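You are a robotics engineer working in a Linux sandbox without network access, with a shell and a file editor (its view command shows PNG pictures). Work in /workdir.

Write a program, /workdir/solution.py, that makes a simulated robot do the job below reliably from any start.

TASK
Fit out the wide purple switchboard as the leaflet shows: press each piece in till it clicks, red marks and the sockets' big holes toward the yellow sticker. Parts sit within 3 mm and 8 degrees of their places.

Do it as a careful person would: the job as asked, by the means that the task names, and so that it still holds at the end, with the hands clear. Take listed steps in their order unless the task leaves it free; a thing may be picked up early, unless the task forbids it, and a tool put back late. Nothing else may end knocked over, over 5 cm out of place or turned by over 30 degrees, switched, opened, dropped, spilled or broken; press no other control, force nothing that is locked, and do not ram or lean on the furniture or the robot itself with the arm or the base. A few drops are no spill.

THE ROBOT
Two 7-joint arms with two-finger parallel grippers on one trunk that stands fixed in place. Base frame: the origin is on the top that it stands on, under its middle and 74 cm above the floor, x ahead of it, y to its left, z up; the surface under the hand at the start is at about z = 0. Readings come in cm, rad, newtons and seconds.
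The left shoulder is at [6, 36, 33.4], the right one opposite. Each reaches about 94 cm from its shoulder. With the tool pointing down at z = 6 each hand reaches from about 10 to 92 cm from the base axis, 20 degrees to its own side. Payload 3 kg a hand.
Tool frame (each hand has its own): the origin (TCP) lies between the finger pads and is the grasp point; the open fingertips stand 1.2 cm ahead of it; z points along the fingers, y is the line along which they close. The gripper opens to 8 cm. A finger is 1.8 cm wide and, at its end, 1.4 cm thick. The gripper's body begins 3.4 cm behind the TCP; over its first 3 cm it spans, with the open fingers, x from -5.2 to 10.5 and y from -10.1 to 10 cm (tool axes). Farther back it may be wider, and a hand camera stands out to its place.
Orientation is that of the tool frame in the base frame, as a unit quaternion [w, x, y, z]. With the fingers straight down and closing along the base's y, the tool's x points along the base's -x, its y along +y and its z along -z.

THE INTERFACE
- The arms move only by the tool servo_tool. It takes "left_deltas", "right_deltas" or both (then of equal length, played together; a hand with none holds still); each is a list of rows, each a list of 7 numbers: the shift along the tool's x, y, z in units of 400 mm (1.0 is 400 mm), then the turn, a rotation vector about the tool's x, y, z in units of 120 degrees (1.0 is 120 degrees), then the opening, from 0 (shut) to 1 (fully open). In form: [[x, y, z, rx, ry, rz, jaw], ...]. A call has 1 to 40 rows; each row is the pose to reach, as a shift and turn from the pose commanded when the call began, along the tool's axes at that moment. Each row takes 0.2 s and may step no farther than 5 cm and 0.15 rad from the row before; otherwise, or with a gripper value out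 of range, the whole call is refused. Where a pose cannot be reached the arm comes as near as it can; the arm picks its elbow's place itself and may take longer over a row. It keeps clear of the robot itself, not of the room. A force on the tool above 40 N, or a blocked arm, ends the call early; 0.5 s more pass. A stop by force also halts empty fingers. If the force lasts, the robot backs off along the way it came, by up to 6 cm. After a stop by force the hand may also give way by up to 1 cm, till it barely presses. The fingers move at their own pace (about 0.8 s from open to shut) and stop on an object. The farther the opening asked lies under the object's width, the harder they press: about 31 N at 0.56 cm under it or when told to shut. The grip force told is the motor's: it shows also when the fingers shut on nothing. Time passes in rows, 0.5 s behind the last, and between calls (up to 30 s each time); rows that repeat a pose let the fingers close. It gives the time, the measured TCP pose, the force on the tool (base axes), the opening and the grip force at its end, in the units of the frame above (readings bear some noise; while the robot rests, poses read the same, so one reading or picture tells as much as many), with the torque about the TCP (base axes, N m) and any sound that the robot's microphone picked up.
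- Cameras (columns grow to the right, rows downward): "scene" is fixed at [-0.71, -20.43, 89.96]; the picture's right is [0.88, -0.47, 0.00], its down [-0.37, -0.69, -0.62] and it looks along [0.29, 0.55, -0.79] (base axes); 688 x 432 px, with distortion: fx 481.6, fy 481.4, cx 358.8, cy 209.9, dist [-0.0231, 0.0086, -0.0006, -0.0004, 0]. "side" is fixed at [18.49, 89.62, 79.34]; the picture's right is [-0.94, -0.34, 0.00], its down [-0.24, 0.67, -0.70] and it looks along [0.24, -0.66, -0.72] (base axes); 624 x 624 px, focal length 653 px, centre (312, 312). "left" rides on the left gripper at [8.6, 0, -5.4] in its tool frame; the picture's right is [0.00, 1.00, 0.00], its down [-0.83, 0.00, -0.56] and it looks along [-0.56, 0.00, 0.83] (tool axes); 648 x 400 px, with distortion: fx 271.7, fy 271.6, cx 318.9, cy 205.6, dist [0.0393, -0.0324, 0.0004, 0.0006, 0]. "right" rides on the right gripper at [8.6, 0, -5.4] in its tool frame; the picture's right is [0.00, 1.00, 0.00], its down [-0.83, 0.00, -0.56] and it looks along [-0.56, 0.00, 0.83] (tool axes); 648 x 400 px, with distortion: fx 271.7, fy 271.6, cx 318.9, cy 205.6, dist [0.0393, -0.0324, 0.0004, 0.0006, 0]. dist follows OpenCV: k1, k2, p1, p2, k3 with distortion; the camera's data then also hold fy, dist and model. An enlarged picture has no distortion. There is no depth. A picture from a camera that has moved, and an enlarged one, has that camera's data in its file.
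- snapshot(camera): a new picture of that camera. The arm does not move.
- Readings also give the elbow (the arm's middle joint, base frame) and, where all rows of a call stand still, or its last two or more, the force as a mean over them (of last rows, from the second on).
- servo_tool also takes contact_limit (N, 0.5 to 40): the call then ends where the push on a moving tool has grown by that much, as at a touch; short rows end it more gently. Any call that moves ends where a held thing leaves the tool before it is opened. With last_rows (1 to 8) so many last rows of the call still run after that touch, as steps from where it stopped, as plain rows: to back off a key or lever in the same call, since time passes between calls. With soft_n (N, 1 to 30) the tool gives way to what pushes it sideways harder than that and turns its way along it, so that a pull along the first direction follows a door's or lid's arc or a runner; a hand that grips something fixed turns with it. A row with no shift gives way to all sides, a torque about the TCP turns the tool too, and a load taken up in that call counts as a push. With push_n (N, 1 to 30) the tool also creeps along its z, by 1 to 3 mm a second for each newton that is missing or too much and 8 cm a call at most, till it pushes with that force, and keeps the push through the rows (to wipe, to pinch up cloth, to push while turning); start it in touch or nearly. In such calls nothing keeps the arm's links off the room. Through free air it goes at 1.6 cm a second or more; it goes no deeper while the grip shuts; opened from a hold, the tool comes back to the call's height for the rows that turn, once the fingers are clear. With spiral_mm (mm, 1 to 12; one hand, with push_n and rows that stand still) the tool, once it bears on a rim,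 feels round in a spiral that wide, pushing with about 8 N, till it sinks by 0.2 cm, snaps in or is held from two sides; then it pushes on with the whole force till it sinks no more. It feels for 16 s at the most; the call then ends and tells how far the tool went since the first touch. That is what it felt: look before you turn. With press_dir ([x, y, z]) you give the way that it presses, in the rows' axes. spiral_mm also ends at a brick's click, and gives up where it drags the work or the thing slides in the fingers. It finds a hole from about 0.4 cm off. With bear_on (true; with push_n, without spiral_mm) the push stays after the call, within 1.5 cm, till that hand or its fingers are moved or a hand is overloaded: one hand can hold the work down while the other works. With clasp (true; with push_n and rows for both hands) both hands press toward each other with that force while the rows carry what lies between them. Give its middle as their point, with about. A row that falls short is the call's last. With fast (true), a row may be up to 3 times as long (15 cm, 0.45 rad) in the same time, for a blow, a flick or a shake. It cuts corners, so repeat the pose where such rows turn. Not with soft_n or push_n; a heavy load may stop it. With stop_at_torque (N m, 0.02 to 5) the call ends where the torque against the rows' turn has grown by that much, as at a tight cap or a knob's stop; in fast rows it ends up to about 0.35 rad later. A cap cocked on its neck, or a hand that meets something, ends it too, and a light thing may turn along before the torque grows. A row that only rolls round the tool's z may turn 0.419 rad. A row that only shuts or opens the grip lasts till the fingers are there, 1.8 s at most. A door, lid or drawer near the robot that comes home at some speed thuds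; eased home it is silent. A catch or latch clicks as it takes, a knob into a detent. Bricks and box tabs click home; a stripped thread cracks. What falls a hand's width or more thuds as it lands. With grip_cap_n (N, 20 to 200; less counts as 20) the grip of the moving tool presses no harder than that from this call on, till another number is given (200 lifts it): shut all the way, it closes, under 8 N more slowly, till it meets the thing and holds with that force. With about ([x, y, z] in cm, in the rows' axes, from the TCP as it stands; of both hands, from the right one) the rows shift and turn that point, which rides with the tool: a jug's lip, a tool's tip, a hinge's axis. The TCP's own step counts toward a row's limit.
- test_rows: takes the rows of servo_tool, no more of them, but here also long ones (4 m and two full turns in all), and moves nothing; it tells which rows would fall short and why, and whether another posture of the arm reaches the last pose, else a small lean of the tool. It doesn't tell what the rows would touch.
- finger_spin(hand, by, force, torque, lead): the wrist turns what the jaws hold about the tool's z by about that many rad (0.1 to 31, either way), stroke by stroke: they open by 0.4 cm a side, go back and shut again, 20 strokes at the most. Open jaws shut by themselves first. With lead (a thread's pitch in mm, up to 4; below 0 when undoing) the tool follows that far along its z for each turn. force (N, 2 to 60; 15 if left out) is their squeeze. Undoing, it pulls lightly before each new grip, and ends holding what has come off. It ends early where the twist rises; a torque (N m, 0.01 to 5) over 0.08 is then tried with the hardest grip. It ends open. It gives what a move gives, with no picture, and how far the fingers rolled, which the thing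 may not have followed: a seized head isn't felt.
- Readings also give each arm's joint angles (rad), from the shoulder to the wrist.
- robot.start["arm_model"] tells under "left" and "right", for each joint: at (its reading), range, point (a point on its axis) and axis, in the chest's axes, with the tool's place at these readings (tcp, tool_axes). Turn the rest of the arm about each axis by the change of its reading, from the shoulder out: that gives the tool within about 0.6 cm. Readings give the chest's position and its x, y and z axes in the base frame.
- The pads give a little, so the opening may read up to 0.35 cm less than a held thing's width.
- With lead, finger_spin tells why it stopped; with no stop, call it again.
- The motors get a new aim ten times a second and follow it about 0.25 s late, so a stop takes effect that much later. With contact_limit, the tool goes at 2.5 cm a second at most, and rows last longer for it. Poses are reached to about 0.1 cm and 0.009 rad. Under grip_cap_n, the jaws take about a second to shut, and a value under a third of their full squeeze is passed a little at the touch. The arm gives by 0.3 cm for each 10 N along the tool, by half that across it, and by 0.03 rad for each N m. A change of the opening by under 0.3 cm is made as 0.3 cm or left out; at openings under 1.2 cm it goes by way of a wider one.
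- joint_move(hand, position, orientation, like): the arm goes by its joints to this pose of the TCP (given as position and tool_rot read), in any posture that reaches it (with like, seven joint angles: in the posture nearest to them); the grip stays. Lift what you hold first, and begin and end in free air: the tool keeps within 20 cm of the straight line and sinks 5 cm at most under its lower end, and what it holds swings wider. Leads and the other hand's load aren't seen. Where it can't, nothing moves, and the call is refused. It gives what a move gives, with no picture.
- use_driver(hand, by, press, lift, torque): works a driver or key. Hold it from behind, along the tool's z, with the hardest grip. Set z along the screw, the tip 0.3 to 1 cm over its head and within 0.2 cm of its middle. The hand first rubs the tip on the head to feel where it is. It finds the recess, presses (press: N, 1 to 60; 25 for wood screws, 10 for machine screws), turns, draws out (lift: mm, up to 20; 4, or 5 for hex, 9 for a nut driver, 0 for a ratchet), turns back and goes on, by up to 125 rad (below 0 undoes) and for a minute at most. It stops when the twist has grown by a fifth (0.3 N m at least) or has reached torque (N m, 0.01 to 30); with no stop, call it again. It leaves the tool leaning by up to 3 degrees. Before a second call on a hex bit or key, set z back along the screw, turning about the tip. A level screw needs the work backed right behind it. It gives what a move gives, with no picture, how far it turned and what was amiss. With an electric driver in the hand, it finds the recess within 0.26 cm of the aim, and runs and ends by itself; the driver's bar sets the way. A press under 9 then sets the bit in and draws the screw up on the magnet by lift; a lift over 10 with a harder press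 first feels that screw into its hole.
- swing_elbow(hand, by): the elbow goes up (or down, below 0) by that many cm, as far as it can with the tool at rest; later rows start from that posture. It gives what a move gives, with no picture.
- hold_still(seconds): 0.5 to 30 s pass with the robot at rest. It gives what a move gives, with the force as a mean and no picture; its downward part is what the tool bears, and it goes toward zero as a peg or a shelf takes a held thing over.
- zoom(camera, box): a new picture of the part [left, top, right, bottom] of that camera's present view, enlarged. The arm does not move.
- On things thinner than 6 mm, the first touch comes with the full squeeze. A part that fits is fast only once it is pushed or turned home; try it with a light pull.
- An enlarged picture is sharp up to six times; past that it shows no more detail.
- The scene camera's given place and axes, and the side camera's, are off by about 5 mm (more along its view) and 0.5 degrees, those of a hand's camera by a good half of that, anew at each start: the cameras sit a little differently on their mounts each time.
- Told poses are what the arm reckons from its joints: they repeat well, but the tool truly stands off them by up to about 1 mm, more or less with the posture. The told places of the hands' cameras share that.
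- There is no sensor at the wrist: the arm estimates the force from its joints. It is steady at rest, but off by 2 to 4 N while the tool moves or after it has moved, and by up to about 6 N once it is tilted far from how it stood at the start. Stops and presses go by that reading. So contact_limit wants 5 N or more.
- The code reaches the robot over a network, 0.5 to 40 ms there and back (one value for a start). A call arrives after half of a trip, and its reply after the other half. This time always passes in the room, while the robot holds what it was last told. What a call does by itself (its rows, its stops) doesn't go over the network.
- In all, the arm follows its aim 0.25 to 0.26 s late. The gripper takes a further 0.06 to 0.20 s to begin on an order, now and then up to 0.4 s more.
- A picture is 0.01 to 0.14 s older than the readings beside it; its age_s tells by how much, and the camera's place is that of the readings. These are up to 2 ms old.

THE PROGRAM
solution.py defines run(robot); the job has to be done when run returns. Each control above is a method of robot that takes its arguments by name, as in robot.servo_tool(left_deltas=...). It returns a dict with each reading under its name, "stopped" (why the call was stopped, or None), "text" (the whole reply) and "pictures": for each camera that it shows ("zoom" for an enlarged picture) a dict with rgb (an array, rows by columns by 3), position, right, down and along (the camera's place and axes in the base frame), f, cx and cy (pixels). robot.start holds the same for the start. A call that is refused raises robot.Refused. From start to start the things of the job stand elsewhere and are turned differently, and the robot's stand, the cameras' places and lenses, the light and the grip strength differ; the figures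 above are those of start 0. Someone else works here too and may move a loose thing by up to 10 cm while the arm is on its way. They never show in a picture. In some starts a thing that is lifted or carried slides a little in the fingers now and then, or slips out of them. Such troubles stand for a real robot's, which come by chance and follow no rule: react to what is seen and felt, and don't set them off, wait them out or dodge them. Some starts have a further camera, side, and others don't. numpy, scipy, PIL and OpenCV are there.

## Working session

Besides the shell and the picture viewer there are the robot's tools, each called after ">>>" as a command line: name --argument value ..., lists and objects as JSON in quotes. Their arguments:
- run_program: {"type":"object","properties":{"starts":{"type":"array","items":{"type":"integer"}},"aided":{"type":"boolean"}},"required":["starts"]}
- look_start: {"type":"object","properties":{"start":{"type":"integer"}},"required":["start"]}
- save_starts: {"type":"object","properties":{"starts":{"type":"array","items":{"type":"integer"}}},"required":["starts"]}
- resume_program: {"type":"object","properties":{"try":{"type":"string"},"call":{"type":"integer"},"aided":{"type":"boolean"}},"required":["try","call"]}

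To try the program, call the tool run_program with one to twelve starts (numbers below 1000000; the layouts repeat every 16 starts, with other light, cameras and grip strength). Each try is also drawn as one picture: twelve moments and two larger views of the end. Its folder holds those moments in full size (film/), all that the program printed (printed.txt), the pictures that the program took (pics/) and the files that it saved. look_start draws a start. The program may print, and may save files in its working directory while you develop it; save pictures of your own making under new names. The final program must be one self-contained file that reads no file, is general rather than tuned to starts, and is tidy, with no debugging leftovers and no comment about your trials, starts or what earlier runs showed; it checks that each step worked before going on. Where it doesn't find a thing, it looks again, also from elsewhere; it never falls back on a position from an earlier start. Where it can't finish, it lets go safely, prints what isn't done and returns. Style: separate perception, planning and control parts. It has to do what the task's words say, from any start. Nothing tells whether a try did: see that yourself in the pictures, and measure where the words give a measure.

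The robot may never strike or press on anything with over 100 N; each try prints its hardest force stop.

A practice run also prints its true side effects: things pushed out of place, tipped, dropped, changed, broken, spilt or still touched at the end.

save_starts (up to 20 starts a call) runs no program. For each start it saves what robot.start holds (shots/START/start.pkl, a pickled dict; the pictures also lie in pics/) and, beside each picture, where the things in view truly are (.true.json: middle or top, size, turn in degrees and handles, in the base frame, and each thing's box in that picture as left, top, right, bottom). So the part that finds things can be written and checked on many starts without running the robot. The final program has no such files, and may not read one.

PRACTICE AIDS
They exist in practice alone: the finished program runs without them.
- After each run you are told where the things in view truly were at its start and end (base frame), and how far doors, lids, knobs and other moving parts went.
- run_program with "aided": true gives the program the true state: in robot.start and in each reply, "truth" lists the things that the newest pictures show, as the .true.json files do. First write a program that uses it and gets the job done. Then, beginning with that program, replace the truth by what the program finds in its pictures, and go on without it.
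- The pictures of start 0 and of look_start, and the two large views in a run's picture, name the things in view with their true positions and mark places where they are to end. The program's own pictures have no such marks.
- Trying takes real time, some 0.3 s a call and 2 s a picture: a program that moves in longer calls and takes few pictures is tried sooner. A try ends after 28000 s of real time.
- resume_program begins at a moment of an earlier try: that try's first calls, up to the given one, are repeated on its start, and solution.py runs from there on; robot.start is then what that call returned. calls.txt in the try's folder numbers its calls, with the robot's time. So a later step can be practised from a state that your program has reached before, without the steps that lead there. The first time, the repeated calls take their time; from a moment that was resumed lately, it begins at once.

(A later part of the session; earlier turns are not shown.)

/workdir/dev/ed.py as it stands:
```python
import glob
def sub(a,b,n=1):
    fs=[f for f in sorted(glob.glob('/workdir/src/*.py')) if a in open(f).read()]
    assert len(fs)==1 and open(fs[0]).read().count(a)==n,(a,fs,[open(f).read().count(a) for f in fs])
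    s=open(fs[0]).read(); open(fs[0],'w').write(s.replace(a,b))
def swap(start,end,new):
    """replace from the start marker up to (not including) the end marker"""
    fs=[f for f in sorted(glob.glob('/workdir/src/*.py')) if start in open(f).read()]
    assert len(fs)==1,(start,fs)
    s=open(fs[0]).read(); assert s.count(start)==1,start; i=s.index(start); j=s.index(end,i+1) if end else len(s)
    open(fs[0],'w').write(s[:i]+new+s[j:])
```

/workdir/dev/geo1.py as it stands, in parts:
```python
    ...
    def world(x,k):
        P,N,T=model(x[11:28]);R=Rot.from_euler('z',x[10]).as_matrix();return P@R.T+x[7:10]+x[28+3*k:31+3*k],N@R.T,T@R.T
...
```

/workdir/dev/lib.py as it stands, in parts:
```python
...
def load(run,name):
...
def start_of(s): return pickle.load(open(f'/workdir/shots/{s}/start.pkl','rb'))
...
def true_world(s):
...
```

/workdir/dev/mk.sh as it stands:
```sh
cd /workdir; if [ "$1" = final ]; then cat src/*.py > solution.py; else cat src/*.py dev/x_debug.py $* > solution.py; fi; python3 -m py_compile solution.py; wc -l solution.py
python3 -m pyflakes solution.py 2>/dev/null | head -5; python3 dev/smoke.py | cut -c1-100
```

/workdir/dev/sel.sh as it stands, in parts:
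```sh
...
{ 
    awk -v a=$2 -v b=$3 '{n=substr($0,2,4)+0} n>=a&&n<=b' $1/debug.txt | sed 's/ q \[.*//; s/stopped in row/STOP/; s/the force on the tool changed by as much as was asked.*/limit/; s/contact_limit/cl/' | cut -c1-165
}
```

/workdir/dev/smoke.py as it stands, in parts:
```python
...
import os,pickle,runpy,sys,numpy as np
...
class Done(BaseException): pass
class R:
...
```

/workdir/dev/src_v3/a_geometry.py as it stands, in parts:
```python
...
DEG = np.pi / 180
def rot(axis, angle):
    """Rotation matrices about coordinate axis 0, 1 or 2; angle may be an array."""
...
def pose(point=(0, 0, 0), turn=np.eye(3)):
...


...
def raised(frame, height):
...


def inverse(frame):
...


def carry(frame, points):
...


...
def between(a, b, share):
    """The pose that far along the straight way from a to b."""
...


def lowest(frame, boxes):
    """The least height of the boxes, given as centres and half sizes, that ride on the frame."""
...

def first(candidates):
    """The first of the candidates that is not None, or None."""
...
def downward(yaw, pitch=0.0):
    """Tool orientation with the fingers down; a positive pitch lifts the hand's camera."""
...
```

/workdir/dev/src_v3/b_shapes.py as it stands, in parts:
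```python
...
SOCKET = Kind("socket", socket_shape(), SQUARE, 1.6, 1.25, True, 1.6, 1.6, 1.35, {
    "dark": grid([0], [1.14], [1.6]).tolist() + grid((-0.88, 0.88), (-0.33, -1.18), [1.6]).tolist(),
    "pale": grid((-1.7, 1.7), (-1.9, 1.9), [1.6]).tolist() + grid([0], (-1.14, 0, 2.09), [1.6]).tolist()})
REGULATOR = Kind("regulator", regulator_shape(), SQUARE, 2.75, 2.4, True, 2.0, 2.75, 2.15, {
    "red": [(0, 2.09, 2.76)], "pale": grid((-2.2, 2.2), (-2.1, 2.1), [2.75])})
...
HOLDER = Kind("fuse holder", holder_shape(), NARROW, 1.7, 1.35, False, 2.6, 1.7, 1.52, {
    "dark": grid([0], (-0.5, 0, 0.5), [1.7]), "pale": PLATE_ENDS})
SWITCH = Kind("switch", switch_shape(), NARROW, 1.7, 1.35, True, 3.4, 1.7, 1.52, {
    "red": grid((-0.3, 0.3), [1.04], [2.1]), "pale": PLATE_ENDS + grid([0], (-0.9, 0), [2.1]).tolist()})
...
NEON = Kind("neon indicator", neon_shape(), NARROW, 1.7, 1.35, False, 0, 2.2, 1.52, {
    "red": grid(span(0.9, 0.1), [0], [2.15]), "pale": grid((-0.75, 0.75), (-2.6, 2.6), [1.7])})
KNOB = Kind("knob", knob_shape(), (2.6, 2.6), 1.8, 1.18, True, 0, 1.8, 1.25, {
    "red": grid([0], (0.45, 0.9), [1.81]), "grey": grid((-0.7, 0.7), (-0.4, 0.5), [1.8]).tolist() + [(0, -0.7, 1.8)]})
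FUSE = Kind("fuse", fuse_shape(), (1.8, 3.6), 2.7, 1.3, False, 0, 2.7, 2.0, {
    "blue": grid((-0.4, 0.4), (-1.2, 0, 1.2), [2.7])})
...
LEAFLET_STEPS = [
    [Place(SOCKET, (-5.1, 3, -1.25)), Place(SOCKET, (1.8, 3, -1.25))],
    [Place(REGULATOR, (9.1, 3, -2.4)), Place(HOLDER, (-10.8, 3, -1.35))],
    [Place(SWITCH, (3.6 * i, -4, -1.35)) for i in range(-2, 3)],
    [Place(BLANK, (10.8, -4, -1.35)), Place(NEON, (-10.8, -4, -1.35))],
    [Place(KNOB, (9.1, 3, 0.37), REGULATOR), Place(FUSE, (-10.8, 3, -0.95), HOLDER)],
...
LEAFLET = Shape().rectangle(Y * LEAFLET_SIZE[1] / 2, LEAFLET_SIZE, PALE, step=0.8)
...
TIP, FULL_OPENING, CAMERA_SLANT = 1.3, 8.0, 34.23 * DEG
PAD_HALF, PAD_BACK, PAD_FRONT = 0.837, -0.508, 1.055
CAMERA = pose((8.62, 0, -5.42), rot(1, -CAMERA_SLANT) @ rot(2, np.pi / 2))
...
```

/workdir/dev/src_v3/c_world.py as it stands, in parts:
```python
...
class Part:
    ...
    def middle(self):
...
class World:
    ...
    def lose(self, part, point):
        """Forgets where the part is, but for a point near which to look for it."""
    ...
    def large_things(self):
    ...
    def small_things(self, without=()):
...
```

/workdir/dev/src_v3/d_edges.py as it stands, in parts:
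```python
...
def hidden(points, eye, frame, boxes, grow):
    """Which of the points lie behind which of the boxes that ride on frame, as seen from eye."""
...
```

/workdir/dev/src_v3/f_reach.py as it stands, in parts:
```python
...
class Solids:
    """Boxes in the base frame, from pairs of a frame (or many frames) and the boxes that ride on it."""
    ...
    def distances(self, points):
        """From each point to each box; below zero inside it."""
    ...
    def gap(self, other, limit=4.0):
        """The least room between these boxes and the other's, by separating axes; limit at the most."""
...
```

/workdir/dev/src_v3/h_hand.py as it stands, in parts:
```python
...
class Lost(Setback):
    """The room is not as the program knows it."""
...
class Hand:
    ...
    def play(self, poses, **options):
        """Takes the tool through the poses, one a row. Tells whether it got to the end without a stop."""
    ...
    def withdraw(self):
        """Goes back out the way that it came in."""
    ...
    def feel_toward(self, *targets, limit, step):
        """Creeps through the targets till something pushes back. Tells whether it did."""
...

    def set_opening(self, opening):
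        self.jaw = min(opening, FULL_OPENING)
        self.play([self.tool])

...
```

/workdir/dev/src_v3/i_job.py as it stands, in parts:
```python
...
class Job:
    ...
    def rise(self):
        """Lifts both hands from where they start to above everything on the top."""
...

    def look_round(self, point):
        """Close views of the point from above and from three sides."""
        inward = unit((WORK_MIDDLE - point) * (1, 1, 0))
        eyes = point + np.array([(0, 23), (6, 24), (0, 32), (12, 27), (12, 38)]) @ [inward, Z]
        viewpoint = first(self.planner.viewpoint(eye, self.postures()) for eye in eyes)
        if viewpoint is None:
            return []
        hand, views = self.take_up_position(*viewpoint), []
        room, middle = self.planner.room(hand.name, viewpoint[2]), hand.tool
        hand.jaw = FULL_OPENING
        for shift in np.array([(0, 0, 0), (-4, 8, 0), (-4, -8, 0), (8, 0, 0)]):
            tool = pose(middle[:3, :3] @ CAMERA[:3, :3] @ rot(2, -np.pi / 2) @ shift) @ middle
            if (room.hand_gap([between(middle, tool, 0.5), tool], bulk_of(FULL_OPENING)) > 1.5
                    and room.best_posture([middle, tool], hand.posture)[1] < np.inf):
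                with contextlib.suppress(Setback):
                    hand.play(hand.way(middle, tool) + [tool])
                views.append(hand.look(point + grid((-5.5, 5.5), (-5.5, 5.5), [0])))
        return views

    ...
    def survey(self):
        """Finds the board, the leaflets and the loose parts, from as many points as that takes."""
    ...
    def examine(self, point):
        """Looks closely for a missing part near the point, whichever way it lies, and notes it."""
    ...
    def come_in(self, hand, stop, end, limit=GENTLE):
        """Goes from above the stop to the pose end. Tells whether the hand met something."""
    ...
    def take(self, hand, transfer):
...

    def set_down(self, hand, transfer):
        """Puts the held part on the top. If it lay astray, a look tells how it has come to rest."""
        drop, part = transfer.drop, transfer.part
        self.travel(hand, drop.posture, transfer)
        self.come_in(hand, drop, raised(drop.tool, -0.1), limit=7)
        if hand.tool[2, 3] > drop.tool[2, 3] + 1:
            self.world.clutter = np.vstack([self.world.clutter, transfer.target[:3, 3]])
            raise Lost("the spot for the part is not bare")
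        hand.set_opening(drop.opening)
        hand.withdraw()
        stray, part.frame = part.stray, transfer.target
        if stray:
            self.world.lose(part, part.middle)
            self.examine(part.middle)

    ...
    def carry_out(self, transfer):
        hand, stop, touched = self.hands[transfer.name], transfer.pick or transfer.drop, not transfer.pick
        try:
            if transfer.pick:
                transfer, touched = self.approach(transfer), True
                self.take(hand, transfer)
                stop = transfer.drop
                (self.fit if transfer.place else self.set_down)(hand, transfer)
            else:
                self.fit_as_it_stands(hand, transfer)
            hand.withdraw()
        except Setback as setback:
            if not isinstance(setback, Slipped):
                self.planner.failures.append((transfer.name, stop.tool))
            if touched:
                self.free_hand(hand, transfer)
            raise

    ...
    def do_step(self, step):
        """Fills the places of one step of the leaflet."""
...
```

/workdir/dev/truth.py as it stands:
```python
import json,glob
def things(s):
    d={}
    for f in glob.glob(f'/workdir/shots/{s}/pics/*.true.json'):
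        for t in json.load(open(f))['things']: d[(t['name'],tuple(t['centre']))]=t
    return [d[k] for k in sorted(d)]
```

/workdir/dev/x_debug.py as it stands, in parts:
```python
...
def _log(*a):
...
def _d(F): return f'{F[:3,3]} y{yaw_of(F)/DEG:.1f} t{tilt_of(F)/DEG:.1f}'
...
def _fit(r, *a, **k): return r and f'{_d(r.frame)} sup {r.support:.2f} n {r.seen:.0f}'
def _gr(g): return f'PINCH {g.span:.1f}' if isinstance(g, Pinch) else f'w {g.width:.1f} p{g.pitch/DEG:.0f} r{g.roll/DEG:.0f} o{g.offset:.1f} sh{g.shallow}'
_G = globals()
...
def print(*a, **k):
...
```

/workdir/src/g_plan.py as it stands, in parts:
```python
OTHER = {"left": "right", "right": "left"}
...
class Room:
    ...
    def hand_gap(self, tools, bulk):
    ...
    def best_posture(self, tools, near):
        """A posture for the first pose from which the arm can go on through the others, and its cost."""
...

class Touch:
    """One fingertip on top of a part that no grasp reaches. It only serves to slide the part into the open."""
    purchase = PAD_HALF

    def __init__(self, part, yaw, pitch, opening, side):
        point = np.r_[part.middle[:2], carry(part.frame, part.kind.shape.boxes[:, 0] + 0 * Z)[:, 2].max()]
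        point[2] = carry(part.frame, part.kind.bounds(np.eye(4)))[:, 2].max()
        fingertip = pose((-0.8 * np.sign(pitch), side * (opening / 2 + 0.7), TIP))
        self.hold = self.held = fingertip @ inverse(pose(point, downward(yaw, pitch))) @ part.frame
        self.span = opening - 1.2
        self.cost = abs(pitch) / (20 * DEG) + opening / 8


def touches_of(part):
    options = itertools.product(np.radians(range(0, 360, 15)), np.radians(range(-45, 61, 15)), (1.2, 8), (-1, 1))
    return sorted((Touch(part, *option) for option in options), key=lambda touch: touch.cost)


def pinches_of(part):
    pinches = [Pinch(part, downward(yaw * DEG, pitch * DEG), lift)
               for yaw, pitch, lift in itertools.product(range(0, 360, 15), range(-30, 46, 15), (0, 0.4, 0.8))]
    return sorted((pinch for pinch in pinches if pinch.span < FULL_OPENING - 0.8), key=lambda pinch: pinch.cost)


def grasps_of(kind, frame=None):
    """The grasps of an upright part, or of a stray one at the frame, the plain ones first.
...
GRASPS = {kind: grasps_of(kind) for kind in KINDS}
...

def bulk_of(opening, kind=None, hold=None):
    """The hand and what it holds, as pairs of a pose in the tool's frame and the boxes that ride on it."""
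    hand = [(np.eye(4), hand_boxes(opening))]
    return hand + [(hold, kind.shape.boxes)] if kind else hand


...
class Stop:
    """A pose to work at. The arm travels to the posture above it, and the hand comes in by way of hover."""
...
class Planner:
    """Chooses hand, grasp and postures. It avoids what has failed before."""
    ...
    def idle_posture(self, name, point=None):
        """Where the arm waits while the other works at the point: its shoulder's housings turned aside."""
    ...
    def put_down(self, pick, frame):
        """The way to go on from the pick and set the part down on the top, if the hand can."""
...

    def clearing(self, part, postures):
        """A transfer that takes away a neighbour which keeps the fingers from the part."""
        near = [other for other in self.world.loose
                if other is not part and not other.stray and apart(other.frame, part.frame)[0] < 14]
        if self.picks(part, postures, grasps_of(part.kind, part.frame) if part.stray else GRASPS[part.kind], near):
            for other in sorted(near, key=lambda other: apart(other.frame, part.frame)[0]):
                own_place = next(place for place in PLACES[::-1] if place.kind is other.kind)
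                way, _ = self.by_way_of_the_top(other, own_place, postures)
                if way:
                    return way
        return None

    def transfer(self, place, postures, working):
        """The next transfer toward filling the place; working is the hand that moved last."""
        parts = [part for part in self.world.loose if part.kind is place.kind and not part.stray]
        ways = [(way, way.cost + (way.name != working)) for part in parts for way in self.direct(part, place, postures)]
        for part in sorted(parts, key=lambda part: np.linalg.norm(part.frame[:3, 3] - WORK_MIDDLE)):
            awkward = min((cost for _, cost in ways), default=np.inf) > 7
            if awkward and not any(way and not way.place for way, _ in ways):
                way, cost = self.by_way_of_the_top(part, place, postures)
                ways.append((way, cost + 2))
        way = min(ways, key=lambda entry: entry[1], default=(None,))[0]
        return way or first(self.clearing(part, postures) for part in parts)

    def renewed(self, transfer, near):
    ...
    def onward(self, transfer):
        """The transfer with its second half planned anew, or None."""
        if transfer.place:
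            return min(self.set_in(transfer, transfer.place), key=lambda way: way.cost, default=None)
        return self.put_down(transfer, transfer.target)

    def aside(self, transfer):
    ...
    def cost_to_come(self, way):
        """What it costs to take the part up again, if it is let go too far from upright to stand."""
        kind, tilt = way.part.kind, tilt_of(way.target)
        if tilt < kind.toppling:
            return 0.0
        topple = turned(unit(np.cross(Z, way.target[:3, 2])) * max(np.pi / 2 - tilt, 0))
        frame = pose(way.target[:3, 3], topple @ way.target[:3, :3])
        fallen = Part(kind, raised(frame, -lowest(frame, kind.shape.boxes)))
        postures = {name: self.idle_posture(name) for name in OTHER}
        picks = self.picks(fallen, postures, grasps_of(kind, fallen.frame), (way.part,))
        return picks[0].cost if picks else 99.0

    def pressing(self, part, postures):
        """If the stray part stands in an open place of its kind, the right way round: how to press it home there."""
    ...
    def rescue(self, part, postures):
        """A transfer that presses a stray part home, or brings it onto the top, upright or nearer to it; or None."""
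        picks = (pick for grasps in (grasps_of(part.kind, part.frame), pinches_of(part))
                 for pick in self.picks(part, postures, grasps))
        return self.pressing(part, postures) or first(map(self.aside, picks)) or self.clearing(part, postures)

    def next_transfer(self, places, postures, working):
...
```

```bash
cd /workdir/dev; export OMP_NUM_THREADS=1; cat > e2.py <<'E'
from ed import *
swap('class Touch:','def pinches_of(part):','''class Touch:
    """One fingertip on top of a part that no grasp reaches. It only serves to slide the part into the open."""
    purchase = PAD_HALF

    def __init__(self, part, yaw, pitch, opening, side):
        point = np.r_[part.middle[:2], carry(part.frame, part.kind.corners)[:, 2].max()]
        fingertip = pose((-0.8 * np.sign(pitch), side * (opening / 2 + 0.7), TIP))
        self.hold = self.held = fingertip @ inverse(pose(point, downward(yaw, pitch))) @ part.frame
        self.span = opening - 1.2
        self.cost = abs(pitch) / (20 * DEG) + opening / 8


def touches_of(part):
    options = itertools.product(np.radians(range(0, 360, 15)), np.radians(range(-45, 61, 15)), (1.2, 8), (-1, 1))
    return sorted((Touch(part, *option) for option in options), key=lambda touch: touch.cost)


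''')
sub('''    def clearing(self, part, postures):
''','''    def slide_to(self, touch, frame):
        """The way to go on from the touch and slide the part to the frame, if the hand can."""
        room, pick, shift = self.room(touch.name, touch.idle, (touch.part,)), touch.pick, frame - touch.part.frame
        way = [pick.tool + share * shift * (np.arange(4) == 3) for share in (0.25, 0.5, 0.75, 1)]
        tool, hover, above = (way[-1] @ inverse(pick.tool) @ point for point in (pick.tool, pick.hover, pick.above))
        way += [hover, between(hover, above, 0.5), above]
        posture, cost = room.best_posture([pick.above, pick.hover, pick.tool, *way], pick.posture)
        if cost == np.inf or room.hand_gap(way, bulk_of(pick.opening)) < 0.2:
            return None
        return replace(touch, target=frame, drop=Stop(tool, hover, above, posture, pick.opening, cost))

    def sliding(self, part, postures):
        """A transfer that slides a part on the top toward the board, to where it is easiest to take; or None."""
        on_the_top = lowest(part.frame, part.kind.shape.boxes) < 0.5
        touches = self.picks(part, postures, touches_of(part)) if on_the_top else []
        things = Solids(self.world.large_things() + self.world.small_things((part,)))
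        inward, ways = np.sign(self.world.board[:3, 3] - part.middle), []
        for angle, length in itertools.product(np.linspace(0, np.pi / 2, 5), (4, 8)):
            track = [pose(share * length * inward * rot(2, angle)[:, 0]) @ part.frame for share in np.linspace(0.2, 1, 5)]
            swept = Solids([(track, part.kind.shape.boxes)])
            if swept.gap(things) > 0.1 and swept.distances(self.world.clutter).min(initial=9) > 2:
                ways += filter(None, [first(self.slide_to(touch, track[-1]) for touch in touches)])
        return min(ways, key=lambda way: way.cost + self.cost_to_take(part, way.target), default=None)

    def clearing(self, part, postures):
''')
sub('''        fallen = Part(kind, raised(frame, -lowest(frame, kind.shape.boxes)))
        postures = {name: self.idle_posture(name) for name in OTHER}
        picks = self.picks(fallen, postures, grasps_of(kind, fallen.frame), (way.part,))
        return picks[0].cost if picks else 99.0
''','''        return self.cost_to_take(way.part, raised(frame, -lowest(frame, kind.shape.boxes)))

    def cost_to_take(self, part, frame):
        """What it would cost to take the part up if it lay at the frame."""
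        moved = Part(part.kind, frame)
        picks = self.picks(moved, {name: self.idle_posture(name) for name in OTHER}, grasps_for(moved), (part,))
        return picks[0].cost if picks else 99.0
''')
sub('''def bulk_of(opening''','''def grasps_for(part):
    return grasps_of(part.kind, part.frame) if part.stray else GRASPS[part.kind]


def bulk_of(opening''')
sub('''grasps_of(part.kind, part.frame) if part.stray else GRASPS[part.kind], near):''','''grasps_for(part), near):''')
sub('''for grasps in (grasps_of(part.kind, part.frame), pinches_of(part))
                 for pick in self.picks(part, postures, grasps))
        return self.pressing(part, postures) or first(map(self.aside, picks)) or self.clearing(part, postures)
''','''for grasps in (grasps_for(part), pinches_of(part)) for pick in self.picks(part, postures, grasps))
        return self.pressing(part, postures) or first(map(self.aside, picks)) or self.making_room(part, postures)
''')
sub('''        return way or first(self.clearing(part, postures) for part in parts)
''','''        return way or first(self.making_room(part, postures) for part in parts)
''')
sub('''    def transfer(self, place, postures, working):''','''    def making_room(self, part, postures):
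        return self.clearing(part, postures) or self.sliding(part, postures)

    def transfer(self, place, postures, working):''')
sub('''        return self.put_down(transfer, transfer.target)
''','''        return (self.slide_to if isinstance(transfer.grasp, Touch) else self.put_down)(transfer, transfer.target)
''')
sub('''    def set_down(self, hand, transfer):''','''    def slide(self, hand, transfer):
        """Draws the part along the top under one fingertip. A look tells where it has got to."""
        pick, drop, part = transfer.pick, transfer.drop, transfer.part
        hand.set_opening(pick.opening)
        if self.come_in(hand, pick, raised(pick.tool, 0.4)):
            raise Lost(f"the fingers met something beside the {part.kind.name}")
        if not hand.feel_toward(raised(pick.tool, -0.8), limit=6, step=0.1):
            raise Lost(f"the fingertip did not meet the {part.kind.name}")
        hand.way_out = [drop.hover, drop.above]
        hand.stroke(drop.tool @ inverse(pick.tool) @ hand.tool)
        hand.withdraw()
        part.frame = transfer.target
        self.world.lose(part, part.middle)
        self.examine(part.middle)

    def set_down(self, hand, transfer):''')
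sub('''                self.take(hand, transfer)
                stop = transfer.drop
''','''                if isinstance(transfer.grasp, Touch):
                    return self.slide(hand, transfer)
                self.take(hand, transfer)
                stop = transfer.drop
''')
sub('''    def set_opening(self, opening):''','''    def stroke(self, target):
        """Goes to the target while it bears down lightly."""
        self.play(self.way(target, step=0.4), push_n=7, press_dir=(-self.tool[2, :3]).tolist())

    def set_opening(self, opening):''')
# views in which the point is hidden
sub('''        eyes = point + np.array([(0, 23), (6, 24), (0, 32), (12, 27), (12, 38)]) @ [inward, Z]
        viewpoint = first(self.planner.viewpoint(eye, self.postures()) for eye in eyes)
''','''        eyes = [point + back * way + up * Z
                for way in (inward, -X) for back, up in ((0, 23), (6, 24), (0, 32), (12, 27), (12, 38))]
        viewpoint = first(self.planner.viewpoint(eye, self.postures()) for eye in eyes if self.in_sight(point, eye))
''')
sub('''            if (room.hand_gap([between(middle, tool, 0.5), tool], bulk_of(FULL_OPENING)) > 1.5
''','''            if (room.hand_gap([between(middle, tool, 0.5), tool], bulk_of(FULL_OPENING)) > 1.5
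                    and self.in_sight(point, carry(tool, CAMERA[:3, 3]))
''')
sub('''    def look_round(self, point):''','''    def in_sight(self, point, eye):
        return not any(hidden(point[None], eye, leaflet, LEAFLET.boxes, 0).any() for leaflet in self.world.leaflets)

    def look_round(self, point):''')
sub('''for shift in np.array([(0, 0, 0), (-4, 8, 0), (-4, -8, 0), (8, 0, 0)]):''','''for shift in np.array([(0, 0, 0), (-4, 8, 0), (-4, -8, 0), (8, 0, 0)]):''')
E
python3 e2.py; sed -i "s/^def _gr(g): return f'PINCH/def _gr(g): return f'TOUCH {g.span:.1f} tilt {180-tilt_of(g.hold)\/DEG:.0f}' if isinstance(g, Touch) else f'PINCH/" x_debug.py
cat > mv2.py <<'E'
from lib import *
half=int(sys.argv[1])
cases=pickle.load(open(f'mv1_{half}.pkl','rb'))
for s,i,F in cases:
    st=start_of(s); w=true_world(s); pl=Planner(st,w); part=w.loose[i]; part.frame=F
    post={n:pl.idle_posture(n) for n in OTHER}
    t=time.time(); way=pl.making_room(part,post)
    print(s,part.kind.name,F[:2,3].round(1),(type(way.grasp).__name__,way.name,round(float(way.cost),1),way.target[:2,3].round(1),round(float(pl.cost_to_take(way.part,way.target)),1)) if way else None,'%.1fs'%(time.time()-t),flush=True)
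E
(python3 mv2.py 0 > mv1_0.txt &  python3 mv2.py 1 > mv1_1.txt; wait); cat mv1_0.txt mv1_1.txt
```

```text
0 switch [14.  45.2] ('Touch', 'left', 6.4, array([21.4, 42.1]), 2.8) 11.5s
0 switch [16.9 37. ] ('Touch', 'right', 13.6, array([16.9, 33. ]), 17.3) 7.1s
0 switch [16.7 33.9] ('Touch', 'right', 6.4, array([18.2, 30.2]), 10.1) 7.4s
2 socket [17.5 38.8] None 2.3s
2 socket [17.3 41.1] None 2.2s
2 socket [17.3 41.6] None 2.0s
2 socket [17.  32.1] None 2.6s
2 socket [24.4 40.7] ('Touch', 'right', 4.7, array([24.4, 36.7]), 2.0) 1.8s
2 knob [17.1 32.1] None 2.5s
2 knob [17.4 34.9] ('Touch', 'right', 8.2, array([17.4, 26.9]), 2.6) 3.4s
4 switch [16.6 31.3] ('Touch', 'right', 5.6, array([24.6, 31.3]), 0.7) 4.6s
4 knob [8.7 3. ] ('Touch', 'right', 3.1, array([16.1,  6. ]), 1.3) 7.0s
6 blank [18.8 36.1] ('Touch', 'right', 9.8, array([20.3, 32.4]), 3.6) 7.1s
6 blank [18.1 36.9] ('Touch', 'right', 6.5, array([18.1, 32.9]), 99.0) 8.8s
8 switch [15.9 35. ] ('Touch', 'left', 9.6, array([19.9, 35. ]), 4.7) 10.7s
8 switch [16.5 42.2] ('Touch', 'left', 5.9, array([23.9, 39.1]), 1.8) 14.3s
8 switch [16.8 33. ] ('Touch', 'right', 19.4, array([16.8, 25. ]), 5.1) 13.1s
12 switch [17.1 30. ] ('Touch', 'right', 10.9, array([25.1, 30. ]), 0.6) 5.9s
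14 switch [58.1 33. ] ('Touch', 'left', 4.1, array([50.1, 33. ]), 1.8) 1.4s
14 switch [61.  36.1] ('Touch', 'left', 3.7, array([53. , 36.1]), 1.4) 2.5s
1 blank [62.1 34.6] ('Touch', 'left', 5.7, array([54.1, 34.6]), 1.6) 1.7s
1 knob [16.3 30.4] ('Touch', 'right', 9.9, array([19.1, 27.6]), 2.0) 6.6s
1 knob [ 8.  25.6] ('Touch', 'right', 7.1, array([ 9.6, 21.9]), 2.7) 8.9s
3 switch [15.4 32.5] ('Touch', 'right', 14.2, array([16.9, 28.8]), 8.2) 11.4s
5 fuse [16.6 33.2] ('Touch', 'right', 7.0, array([16.6, 25.2]), 2.1) 11.2s
5 switch [17.2 39.4] ('Touch', 'left', 6.8, array([25.2, 39.4]), 4.5) 11.2s
5 switch [14.8 45.2] ('Touch', 'left', 5.6, array([22.8, 45.2]), 3.5) 9.5s
11 fuse [ 2.4 23.5] ('Touch', 'left', 7.2, array([ 9.8, 20.4]), 2.2) 17.0s
13 blank [ 5.4 25. ] ('Touch', 'left', 9.0, array([ 5.4, 21. ]), 9.5) 10.3s
13 blank [15.2 29.8] None 4.7s
13 switch [16.5 43. ] ('Touch', 'left', 5.6, array([24.5, 43. ]), 3.0) 12.8s
13 regulator [ 57.2 -16.3] ('Touch', 'left', 2.9, array([ 49.2, -16.3]), 1.4) 2.2s
```

```bash
cd /workdir/dev; export OMP_NUM_THREADS=1; cat > e3.py <<'E'
from ed import *
swap('''        room, pick, shift = self.room(touch.name''','''        posture, cost = room.best_posture([pick.above''','''        room, pick = self.room(touch.name, touch.idle, (touch.part,)), touch.pick
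        shift = pose(frame[:3, 3] - touch.part.frame[:3, 3])
        tool, hover, above = shift @ np.array([pick.tool, pick.hover, pick.above])
        way = [between(pick.tool, tool, share) for share in (0.25, 0.5, 0.75, 1)]
        way += [between(hover, above, share) for share in (0, 0.5, 1)]
''')
sub('''            track = [pose(share * length * inward * rot(2, angle)[:, 0]) @ part.frame for share in np.linspace(0.2, 1, 5)]
''','''            shift = length * inward * rot(2, angle)[:, 0]
            track = [pose(share * shift) @ part.frame for share in np.linspace(0.2, 1, 5)]
''')
E
python3 e3.py; cat > x_slide.py <<'E'

_touches=touches_of
def _do(self):
    self.rise(); self.survey()
    g=np.random.default_rng(int(self.robot.start['pictures']['scene']['f']*100))
    for kind in (SWITCH,REGULATOR,KNOB,FUSE,SOCKET,NEON,HOLDER):
        parts=[p for p in self.world.loose if p.kind is kind and not p.stray]
        if not parts: continue
        part=parts[0]; pitch=g.choice([0,30,45,60]); op=g.choice([1.2,8])
        _G['touches_of']=lambda p:[Touch(p,y*DEG,pitch*DEG,op,s) for y in g.permutation(range(0,360,30)) for s in (-1,1)]
        way=self.planner.sliding(part,self.postures())
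        _log('=========== TEST',kind.name,'pitch',pitch,'opening',op,_d(part.frame),'->',way and _d(way.target))
        if way:
            with contextlib.suppress(Setback): self.carry_out(way)
Job.do=_do
E
bash mk.sh dev/x_slide.py
```

```text
2553 solution.py
Stopping: the left hand fell short.
Not fitted: socket, socket, regulator, fuse holder, switch, switch, switch, switch, switch, blank, n
```

>>> run_program --starts '[74,75]'

```text
start 74: the program ran to its end; ended at 232 s after 102 calls; force stops 0; side effects: none; picture: runs/043_start74/film.png
truly, at the start (base frame, cm): wide purple switchboard middle [36.5, 24.5, 2.5], turned -90.0 degrees; clip-in switch middle [17.3, 47.7, 1.1], turned -108.0 degrees; clip-in switch middle [32.2, 45.6, 1.1], turned 110.0 degrees; clip-in switch middle [39.8, 44.5, 1.1], turned -6.0 degrees; clip-in switch middle [19.6, 29.2, 1.1], turned 52.0 degrees; clip-in switch middle [38.3, 52.1, 1.1], turned -92.0 degrees; clip-in blank middle [47.7, 50.6, 0.9], turned -30.0 degrees; neon indicator middle [15.5, -10.5, 1.1], turned 16.0 degrees; clip-in socket middle [29.1, -7.3, 0.8], turned 172.0 degrees; clip-in socket middle [29.2, 4.6, 0.8], turned 39.0 degrees; fan regulator middle [46.1, 4.1, 2.0], turned 43.0 degrees; fuse holder middle [15.7, 7.4, 0.9], turned 47.0 degrees; regulator knob middle [37.3, 2.2, 0.9], turned -6.0 degrees; blue fuse middle [19.0, -1.2, 1.4], turned -109.0 degrees; switchboard leaflet middle [61.9, 24.5, 13.3], turned -90.0 degrees; long side middle [50.0, 66.0, 2.0], turned -2.0 degrees
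truly, at the end (base frame, cm): wide purple switchboard middle [36.5, 24.5, 2.5], turned -90.0 degrees; clip-in switch middle [17.3, 47.7, 1.1], turned -108.0 degrees; clip-in switch middle [32.2, 45.6, 1.1], turned 110.0 degrees; clip-in switch middle [39.8, 44.5, 1.1], turned -6.0 degrees; clip-in switch middle [19.6, 29.2, 1.1], turned 52.0 degrees; clip-in switch middle [38.3, 52.1, 1.1], turned -92.0 degrees; clip-in blank middle [47.7, 50.6, 0.9], turned -30.0 degrees; neon indicator middle [19.6, -10.3, 1.1], turned 16.0 degrees; clip-in socket middle [29.1, -7.3, 0.8], turned 172.0 degrees; clip-in socket middle [29.2, 4.6, 0.8], turned 39.0 degrees; fan regulator middle [42.2, 4.1, 2.0], turned 42.0 degrees; fuse holder middle [15.7, 7.4, 0.9], turned 47.0 degrees; regulator knob middle [34.9, 4.7, 0.9], turned -6.0 degrees; blue fuse middle [19.8, 1.6, 0.9], turned -112.0 degrees
Not fitted: socket, socket, regulator, fuse holder, switch, switch, switch, switch, switch, blank, neon indicator, knob, fuse.

start 75: the program ran to its end; ended at 310 s after 136 calls; force stops 0; side effects: none; picture: runs/043_start75/film.png
truly, at the start (base frame, cm): wide purple switchboard middle [37.8, 7.7, 2.5], turned -95.0 degrees; clip-in switch middle [25.0, 1.8, 1.1], turned -164.0 degrees; clip-in switch middle [23.3, 33.3, 1.1], turned -173.0 degrees; clip-in switch middle [22.9, 12.1, 1.1], turned 124.0 degrees; clip-in switch middle [21.7, 21.7, 1.1], turned 167.0 degrees; clip-in switch middle [41.5, 30.2, 1.1], turned -147.0 degrees; clip-in blank middle [43.9, 40.6, 0.9], turned 120.0 degrees; neon indicator middle [9.5, 4.7, 1.1], turned -171.0 degrees; clip-in socket middle [26.0, -13.7, 0.8], turned 52.0 degrees; clip-in socket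 middle [14.3, -15.2, 0.8], turned 29.0 degrees; fan regulator middle [43.6, -12.0, 2.0], turned 72.0 degrees; fuse holder middle [41.8, -22.7, 0.9], turned 79.0 degrees; regulator knob middle [35.9, -14.6, 0.9], turned 66.0 degrees; blue fuse middle [11.8, 21.7, 1.4], turned -76.0 degrees; switchboard leaflet middle [61.4, 11.5, 13.3], turned -92.0 degrees; long side middle [50.0, 51.0, 2.0], turned -2.0 degrees
truly, at the end (base frame, cm): wide purple switchboard middle [37.8, 7.7, 2.5], turned -95.0 degrees; clip-in switch middle [25.0, 1.8, 1.1], turned -164.0 degrees; clip-in switch middle [24.3, 30.8, 1.1], turned -174.0 degrees; clip-in switch middle [22.9, 12.1, 1.1], turned 124.0 degrees; clip-in switch middle [21.7, 21.7, 1.1], turned 167.0 degrees; clip-in switch middle [41.5, 30.2, 1.1], turned -147.0 degrees; clip-in blank middle [43.9, 40.6, 0.9], turned 120.0 degrees; neon indicator middle [15.1, 7.2, 1.1], turned -172.0 degrees; clip-in socket middle [26.0, -13.7, 0.8], turned 52.0 degrees; clip-in socket middle [14.5, -12.0, 0.8], turned 32.0 degrees; fan regulator middle [39.6, -12.0, 2.0], turned 72.0 degrees; fuse holder middle [39.4, -20.1, 0.9], turned 63.0 degrees; regulator knob middle [35.9, -14.6, 0.9], turned 66.0 degrees; blue fuse middle [13.3, 18.1, 1.4], turned -76.0 degrees
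Not fitted: socket, socket, regulator, fuse holder, switch, switch, switch, switch, switch, blank, neon indicator, knob, fuse.
```

```bash
cd /workdir/runs; for r in 043_start74 043_start75; do grep "TEST\|part_astray\|SETBACK\|push_n\|contact_limit': 6" $r/debug.txt | sed 's/ q \[.*//; s/stopped in row/STOP/' | cut -c1-190; done
```

```text
[  18 t  15.9 r   40] =========== TEST switch pitch 30 opening 8.0 [39.79 44.34 -0.  ] y-6.4 t0.0 -> None
[  18 t  15.9 r   40] =========== TEST regulator pitch 30 opening 8.0 [46.09  4.11 -0.  ] y42.6 t0.0 -> [42.09  4.11 -0.  ] y42.6 t0.0
[  25 t  55.0 r   53]       servo l 12 {'contact_limit': 6} [50.2   1.76  5.46] F [-1.1 -3.3  0.8] o 8.0 STOP 8 (left hand): the force on the tool changed by as much as was asked; the comman
[  26 t  57.5 r   54]       servo l 10 {'push_n': 7} [46.32  1.76  5.43] F [ 1.  -1.5  7.6] o 7.96  
[  37 t  70.2 r   72] part_astray regulator near [42.09  4.11  1.37] views 4: [42.09  4.12  0.  ] y42.3 t0.0 score 0.99 sup 0.99 (9.8s)
[  37 t  70.2 r   73] =========== TEST knob pitch 60 opening 8.0 [37.32  2.16  0.  ] y-5.3 t0.0 -> [34.49  4.99  0.  ] y-5.3 t0.0
[  44 t  97.0 r   84]       servo l 13 {'contact_limit': 6} [33.61 -0.9   3.19] F [ 0.6 -2.4  1.4] o 8.0 STOP 9 (left hand): the force on the tool changed by as much as was asked; the comman
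[  45 t  99.6 r   86]       servo l 10 {'push_n': 7} [30.91  1.88  3.13] F [ 2.4 -3.7  7.5] o 8.0  
[  55 t 109.5 r   97] part_astray knob near [34.49  4.99  0.9 ] views 4: [34.83  4.56  0.02] y-6.0 t0.7 score 0.96 sup 0.96 (5.0s)
[  55 t 109.5 r   98] =========== TEST fuse pitch 30 opening 1.2 [19.03 -1.47  0.  ] y-108.3 t0.0 -> [22.09  5.92  0.  ] y-108.3 t0.0
[  63 t 134.1 r  108]       servo r 13 {'contact_limit': 6} [17.87 -0.64  4.2 ] F [1.8 1.6 3.2] o 1.2 STOP 8 (right hand): the force on the tool changed by as much as was asked; the commande
[  64 t 138.6 r  110]       servo r 20 {'push_n': 7} [20.99  6.5   2.82] F [0.4 0.2 2.7] o 1.2  
[  74 t 149.3 r  125] part_astray fuse near [22.09  5.92  1.35] views 4: [24.16  4.83  2.7 ] y37.9 t91.4 score 0.00 sup 0.09 (9.0s)
[  74 t 149.3 r  125] =========== TEST socket pitch 60 opening 1.2 [29.07  4.54 -0.  ] y39.1 t0.0 -> None
[  74 t 149.3 r  129] =========== TEST neon indicator pitch 45 opening 8.0 [ 15.55 -10.46  -0.  ] y15.9 t0.0 -> [ 19.55 -10.46  -0.  ] y15.9 t0.0
[  80 t 173.5 r  137]       servo r 12 {'contact_limit': 6} [13.43 -6.27  3.63] F [2.6 1.3 4.2] o 7.98 STOP 7 (right hand): the force on the tool changed by as much as was asked; the command
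[  81 t 176.2 r  139]       servo r 11 {'push_n': 7} [17.55 -6.19  3.58] F [-2.9  0.6  6.2] o 7.96  
[  94 t 192.3 r  161] part_astray neon indicator near [ 19.55 -10.46   1.1 ] views 4: [ 19.5  -10.45   0.05] y16.0 t1.3 score 0.99 sup 1.00 (13.8s)
[  94 t 192.3 r  171] part_astray fuse near [ 19.55 -10.46   1.1 ] views 4: [ 19.68 -10.94   1.63] y-134.6 t88.5 score 0.12 sup 0.38 (9.7s)
[  94 t 192.3 r  171] =========== TEST fuse holder pitch 60 opening 1.2 [15.7   7.39 -0.  ] y47.2 t0.0 -> [19.7   7.39 -0.  ] y47.2 t0.0
[  99 t 226.8 r  183] !!!!!! SETBACK the fingers met something beside the fuse holder
[  18 t  14.5 r   39] =========== TEST switch pitch 60 opening 8.0 [23.31 33.19 -0.  ] y-173.5 t0.0 -> [24.84 29.5  -0.  ] y-173.5 t0.0
[  24 t  52.2 r   52]       servo l 13 {'contact_limit': 6} [24.05 37.98  3.46] F [1.7 0.8 1.6] o 7.99 STOP 6 (left hand): the force on the tool changed by as much as was asked; the commande
[  25 t  54.9 r   53]       servo l 11 {'push_n': 7} [25.6  34.29  3.42] F [-0.6  3.6 10. ] o 7.96  
[  35 t  69.2 r   72] part_astray switch near [24.84 29.5   0.85] views 3: [24.24 30.83  0.  ] y-173.6 t0.0 score 0.98 sup 0.98 (10.7s)
[  35 t  69.2 r   72] =========== TEST regulator pitch 30 opening 1.2 [ 43.67 -11.83   0.  ] y71.6 t0.0 -> [ 39.67 -11.83   0.  ] y71.6 t0.0
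[  43 t  96.6 r   82]       servo l 12 {'contact_limit': 6} [ 44.86 -12.61   5.46] F [ 1.4 -0.7  1.1] o 1.19 STOP 8 (left hand): the force on the tool changed by as much as was asked; the co
[  44 t  99.3 r   84]       servo l 11 {'push_n': 7} [ 40.9  -12.62   5.47] F [ 4.2 -1.   5.6] o 1.15  
[  55 t 112.2 r  102] part_astray regulator near [ 39.67 -11.83   1.38] views 4: [ 39.64 -12.     0.  ] y71.5 t0.0 score 0.98 sup 0.98 (10.4s)
[  55 t 112.2 r  102] =========== TEST knob pitch 60 opening 8.0 [ 36.  -14.6  -0. ] y66.4 t0.0 -> None
[  55 t 112.2 r  104] =========== TEST fuse pitch 60 opening 1.2 [11.83 21.89 -0.  ] y-75.9 t0.0 -> [13.36 18.2  -0.  ] y-75.9 t0.0
[  64 t 140.3 r  114]       servo r 13 {'contact_limit': 6} [11.82 20.32  4.08] F [-0.3 -0.5  0.5] o 1.19 STOP 8 (right hand): the force on the tool changed by as much as was asked; the comm
[  65 t 142.8 r  115]       servo r 10 {'push_n': 7} [13.24 16.77  4.09] F [-2.2  1.6  5.5] o 1.22  
[  76 t 154.3 r  133] part_astray fuse near [13.36 18.2   1.35] views 4: [13.35 18.13  0.01] y104.5 t0.4 score 0.96 sup 0.96 (11.7s)
[  76 t 154.3 r  135] =========== TEST socket pitch 60 opening 8.0 [ 14.37 -15.08  -0.  ] y29.4 t0.0 -> [ 14.37 -11.08  -0.  ] y29.4 t0.0
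[  84 t 181.5 r  145]       servo r 13 {'contact_limit': 6} [ 12.68 -10.76   2.98] F [-1.1 -0.7  2.9] o 7.99 STOP 5 (right hand): the force on the tool changed by as much as was asked; the c
[  85 t 184.2 r  146]       servo r 11 {'push_n': 7} [12.75 -6.65  2.92] F [-1.4 -1.2  6.8] o 7.99  
[  98 t 200.4 r  165] part_astray socket near [ 14.37 -11.08   0.8 ] views 4: [ 14.49 -12.13   0.  ] y32.0 t0.0 score 1.00 sup 1.00 (9.3s)
[  98 t 200.4 r  169] =========== TEST neon indicator pitch 45 opening 1.2 [ 9.46  4.56 -0.  ] y8.3 t0.0 -> [16.86  7.62 -0.  ] y8.3 t0.0
[ 107 t 230.2 r  180]       servo r 12 {'contact_limit': 6} [10.49  3.82  3.65] F [-1.1 -0.4  2.2] o 1.22 STOP 8 (right hand): the force on the tool changed by as much as was asked; the comm
[ 108 t 234.8 r  183]       servo r 20 {'push_n': 7} [17.93  6.68  3.65] F [-0.2 -0.4  3.6] o 1.19  
[ 118 t 244.9 r  203] part_astray neon indicator near [16.86  7.62  1.1 ] views 4: [15.11  7.25  0.04] y-171.8 t1.5 score 0.99 sup 1.00 (14.6s)
[ 118 t 244.9 r  212] =========== TEST fuse holder pitch 30 opening 1.2 [ 41.82 -22.43  -0.  ] y79.3 t0.0 -> [ 38.99 -19.6   -0.  ] y79.3 t0.0
[ 124 t 280.8 r  224]       servo r 12 {'contact_limit': 6} [ 40.74 -22.08   3.2 ] F [-1.3  0.7  1.5] o 1.19 STOP 7 (right hand): the force on the tool changed by as much as was asked; the c
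[ 125 t 283.5 r  226]       servo r 11 {'push_n': 7} [ 37.99 -19.02   3.06] F [ 0.8 -3.9  7.4] o 1.26  
[ 135 t 294.0 r  244] part_astray fuse holder near [ 38.99 -19.6    0.85] views 4: [ 39.39 -20.05   0.  ] y-117.2 t0.0 score 1.00 sup 1.00 (12.8s)
```

```bash
cd /workdir/runs; tail -12 043_start74/debug.txt | cut -c1-330; cd ../dev; cat > x_slide2.py <<'E'

_T={(22,39):(16.2,36.5),(57,38):(61,35.5),(21,30):(17.5,35.5),(50,-14):(57.5,-16.3),(17,24):(15.8,30.4)}
def _do(self):
    self.rise(); self.survey(); pl=self.planner; kinds=[]
    for part in list(self.world.loose):
        for src,dst in _T.items():
            if np.linalg.norm(part.frame[:2,3]-src)<1.2:
                T=part.frame.copy(); T[:2,3]=dst; post=self.postures()
                if pl.cost_to_take(part,T)<99: continue
                ways=[]
                for name in OTHER:
                    idle=pl.idle_posture(OTHER[name],T[:3,3]); room=pl.room(name,idle,(part,))
                    for t in touches_of(part):
                        if room.hand_gap(T@inverse(t.hold),bulk_of(t.span+1.2))<.3 or room.best_posture([T@inverse(t.hold)],post[name])[1]==np.inf: continue
                        p=pl.pick(room,idle,part,t,post[name]); w=p and pl.slide_to(p,T)
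                        if w: ways.append(w)
                way=min(ways,key=lambda w:w.cost,default=None)
                _log('=========== TEST',part.kind.name,_d(part.frame),'->',way and _d(way.target))
                if way:
                    kinds.append(part.kind)
                    with contextlib.suppress(Setback): self.carry_out(way)
    for step in LEAFLET_STEPS:
        if KNOB in kinds: kinds.append(REGULATOR)
        self.do_step([p for p in step if p.kind in kinds])
Job.do=_do
E
bash mk.sh dev/x_slide2.py
```

```text
[  94 t 192.3 r  171] part_astray fuse near [ 19.55 -10.46   1.1 ] views 4: [ 19.68 -10.94   1.63] y-134.6 t88.5 score 0.12 sup 0.38 (9.7s)
[  94 t 192.3 r  171] =========== TEST fuse holder pitch 60 opening 1.2 [15.7   7.39 -0.  ] y47.2 t0.0 -> [19.7   7.39 -0.  ] y47.2 t0.0
[  95 t 218.0 r  179]       joint l 0  [18.53  5.15 14.  ] F [-0.8 -3.1  0. ] o 8.0   q [0.97 0.37 0.17 2.21 0.04 1.61 0.09]
[  96 t 218.0 r  180] review fuse holder [15.57  7.42 -0.  ] y47.2 t0.0 (0.2s)
[  97 t 219.7 r  180]       servo l 1  [18.51  5.15 13.99] F [-0.7 -3.1 -0.1] o 1.23   q [0.97 0.37 0.17 2.21 0.04 1.61 0.1 ]
[  98 t 224.2 r  182]       servo l 20 {'contact_limit': 12} [18.33  5.15  4.55] F [-1.6 -2.8 -1.6] o 1.23   q [0.97 0.6  0.16 2.16 0.   1.43 0.11]
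[  99 t 226.8 r  183]       servo l 10 {'contact_limit': 12} [17.42  6.75  3.93] F [-0.6 -3.4  3.4] o 1.23 stopped in row 10 (left hand): the force on the tool changed by as much as was asked; the commanded pose now lies on the row's line, as far along as the tool got  q [0.97 0.57 0.17 2.24 0.01 1.36 0.11]
[  99 t 226.8 r  183] !!!!!! SETBACK the fingers met something beside the fuse holder
[ 100 t 228.6 r  184]       servo l 6  [18.47  5.05 13.8 ] F [ 0.7 -2.4 -2. ] o 1.23   q [0.94 0.4  0.2  2.19 0.03 1.63 0.1 ]
[ 101 t 229.6 r  184]       joint l 0  [28.56  1.67 23.13] F [-1.8 -2.4 -1.7] o 1.23   q [ 0.97  0.26 -0.    2.01  0.03  1.72  0.09]
[ 102 t 231.8 r  186]       joint l 0  [45.35 41.76 72.92] F [ 1.2 -0.1  1.2] o 1.23   q [ 0.82 -0.2  -0.84  1.1   0.01  2.19 -0.01]
[ 102 t 231.8 r  186] END
2563 solution.py
Stopping: the left hand fell short.
Not fitted: socket, socket, regulator, fuse holder, switch, switch, switch, switch, switch, blank, n
```

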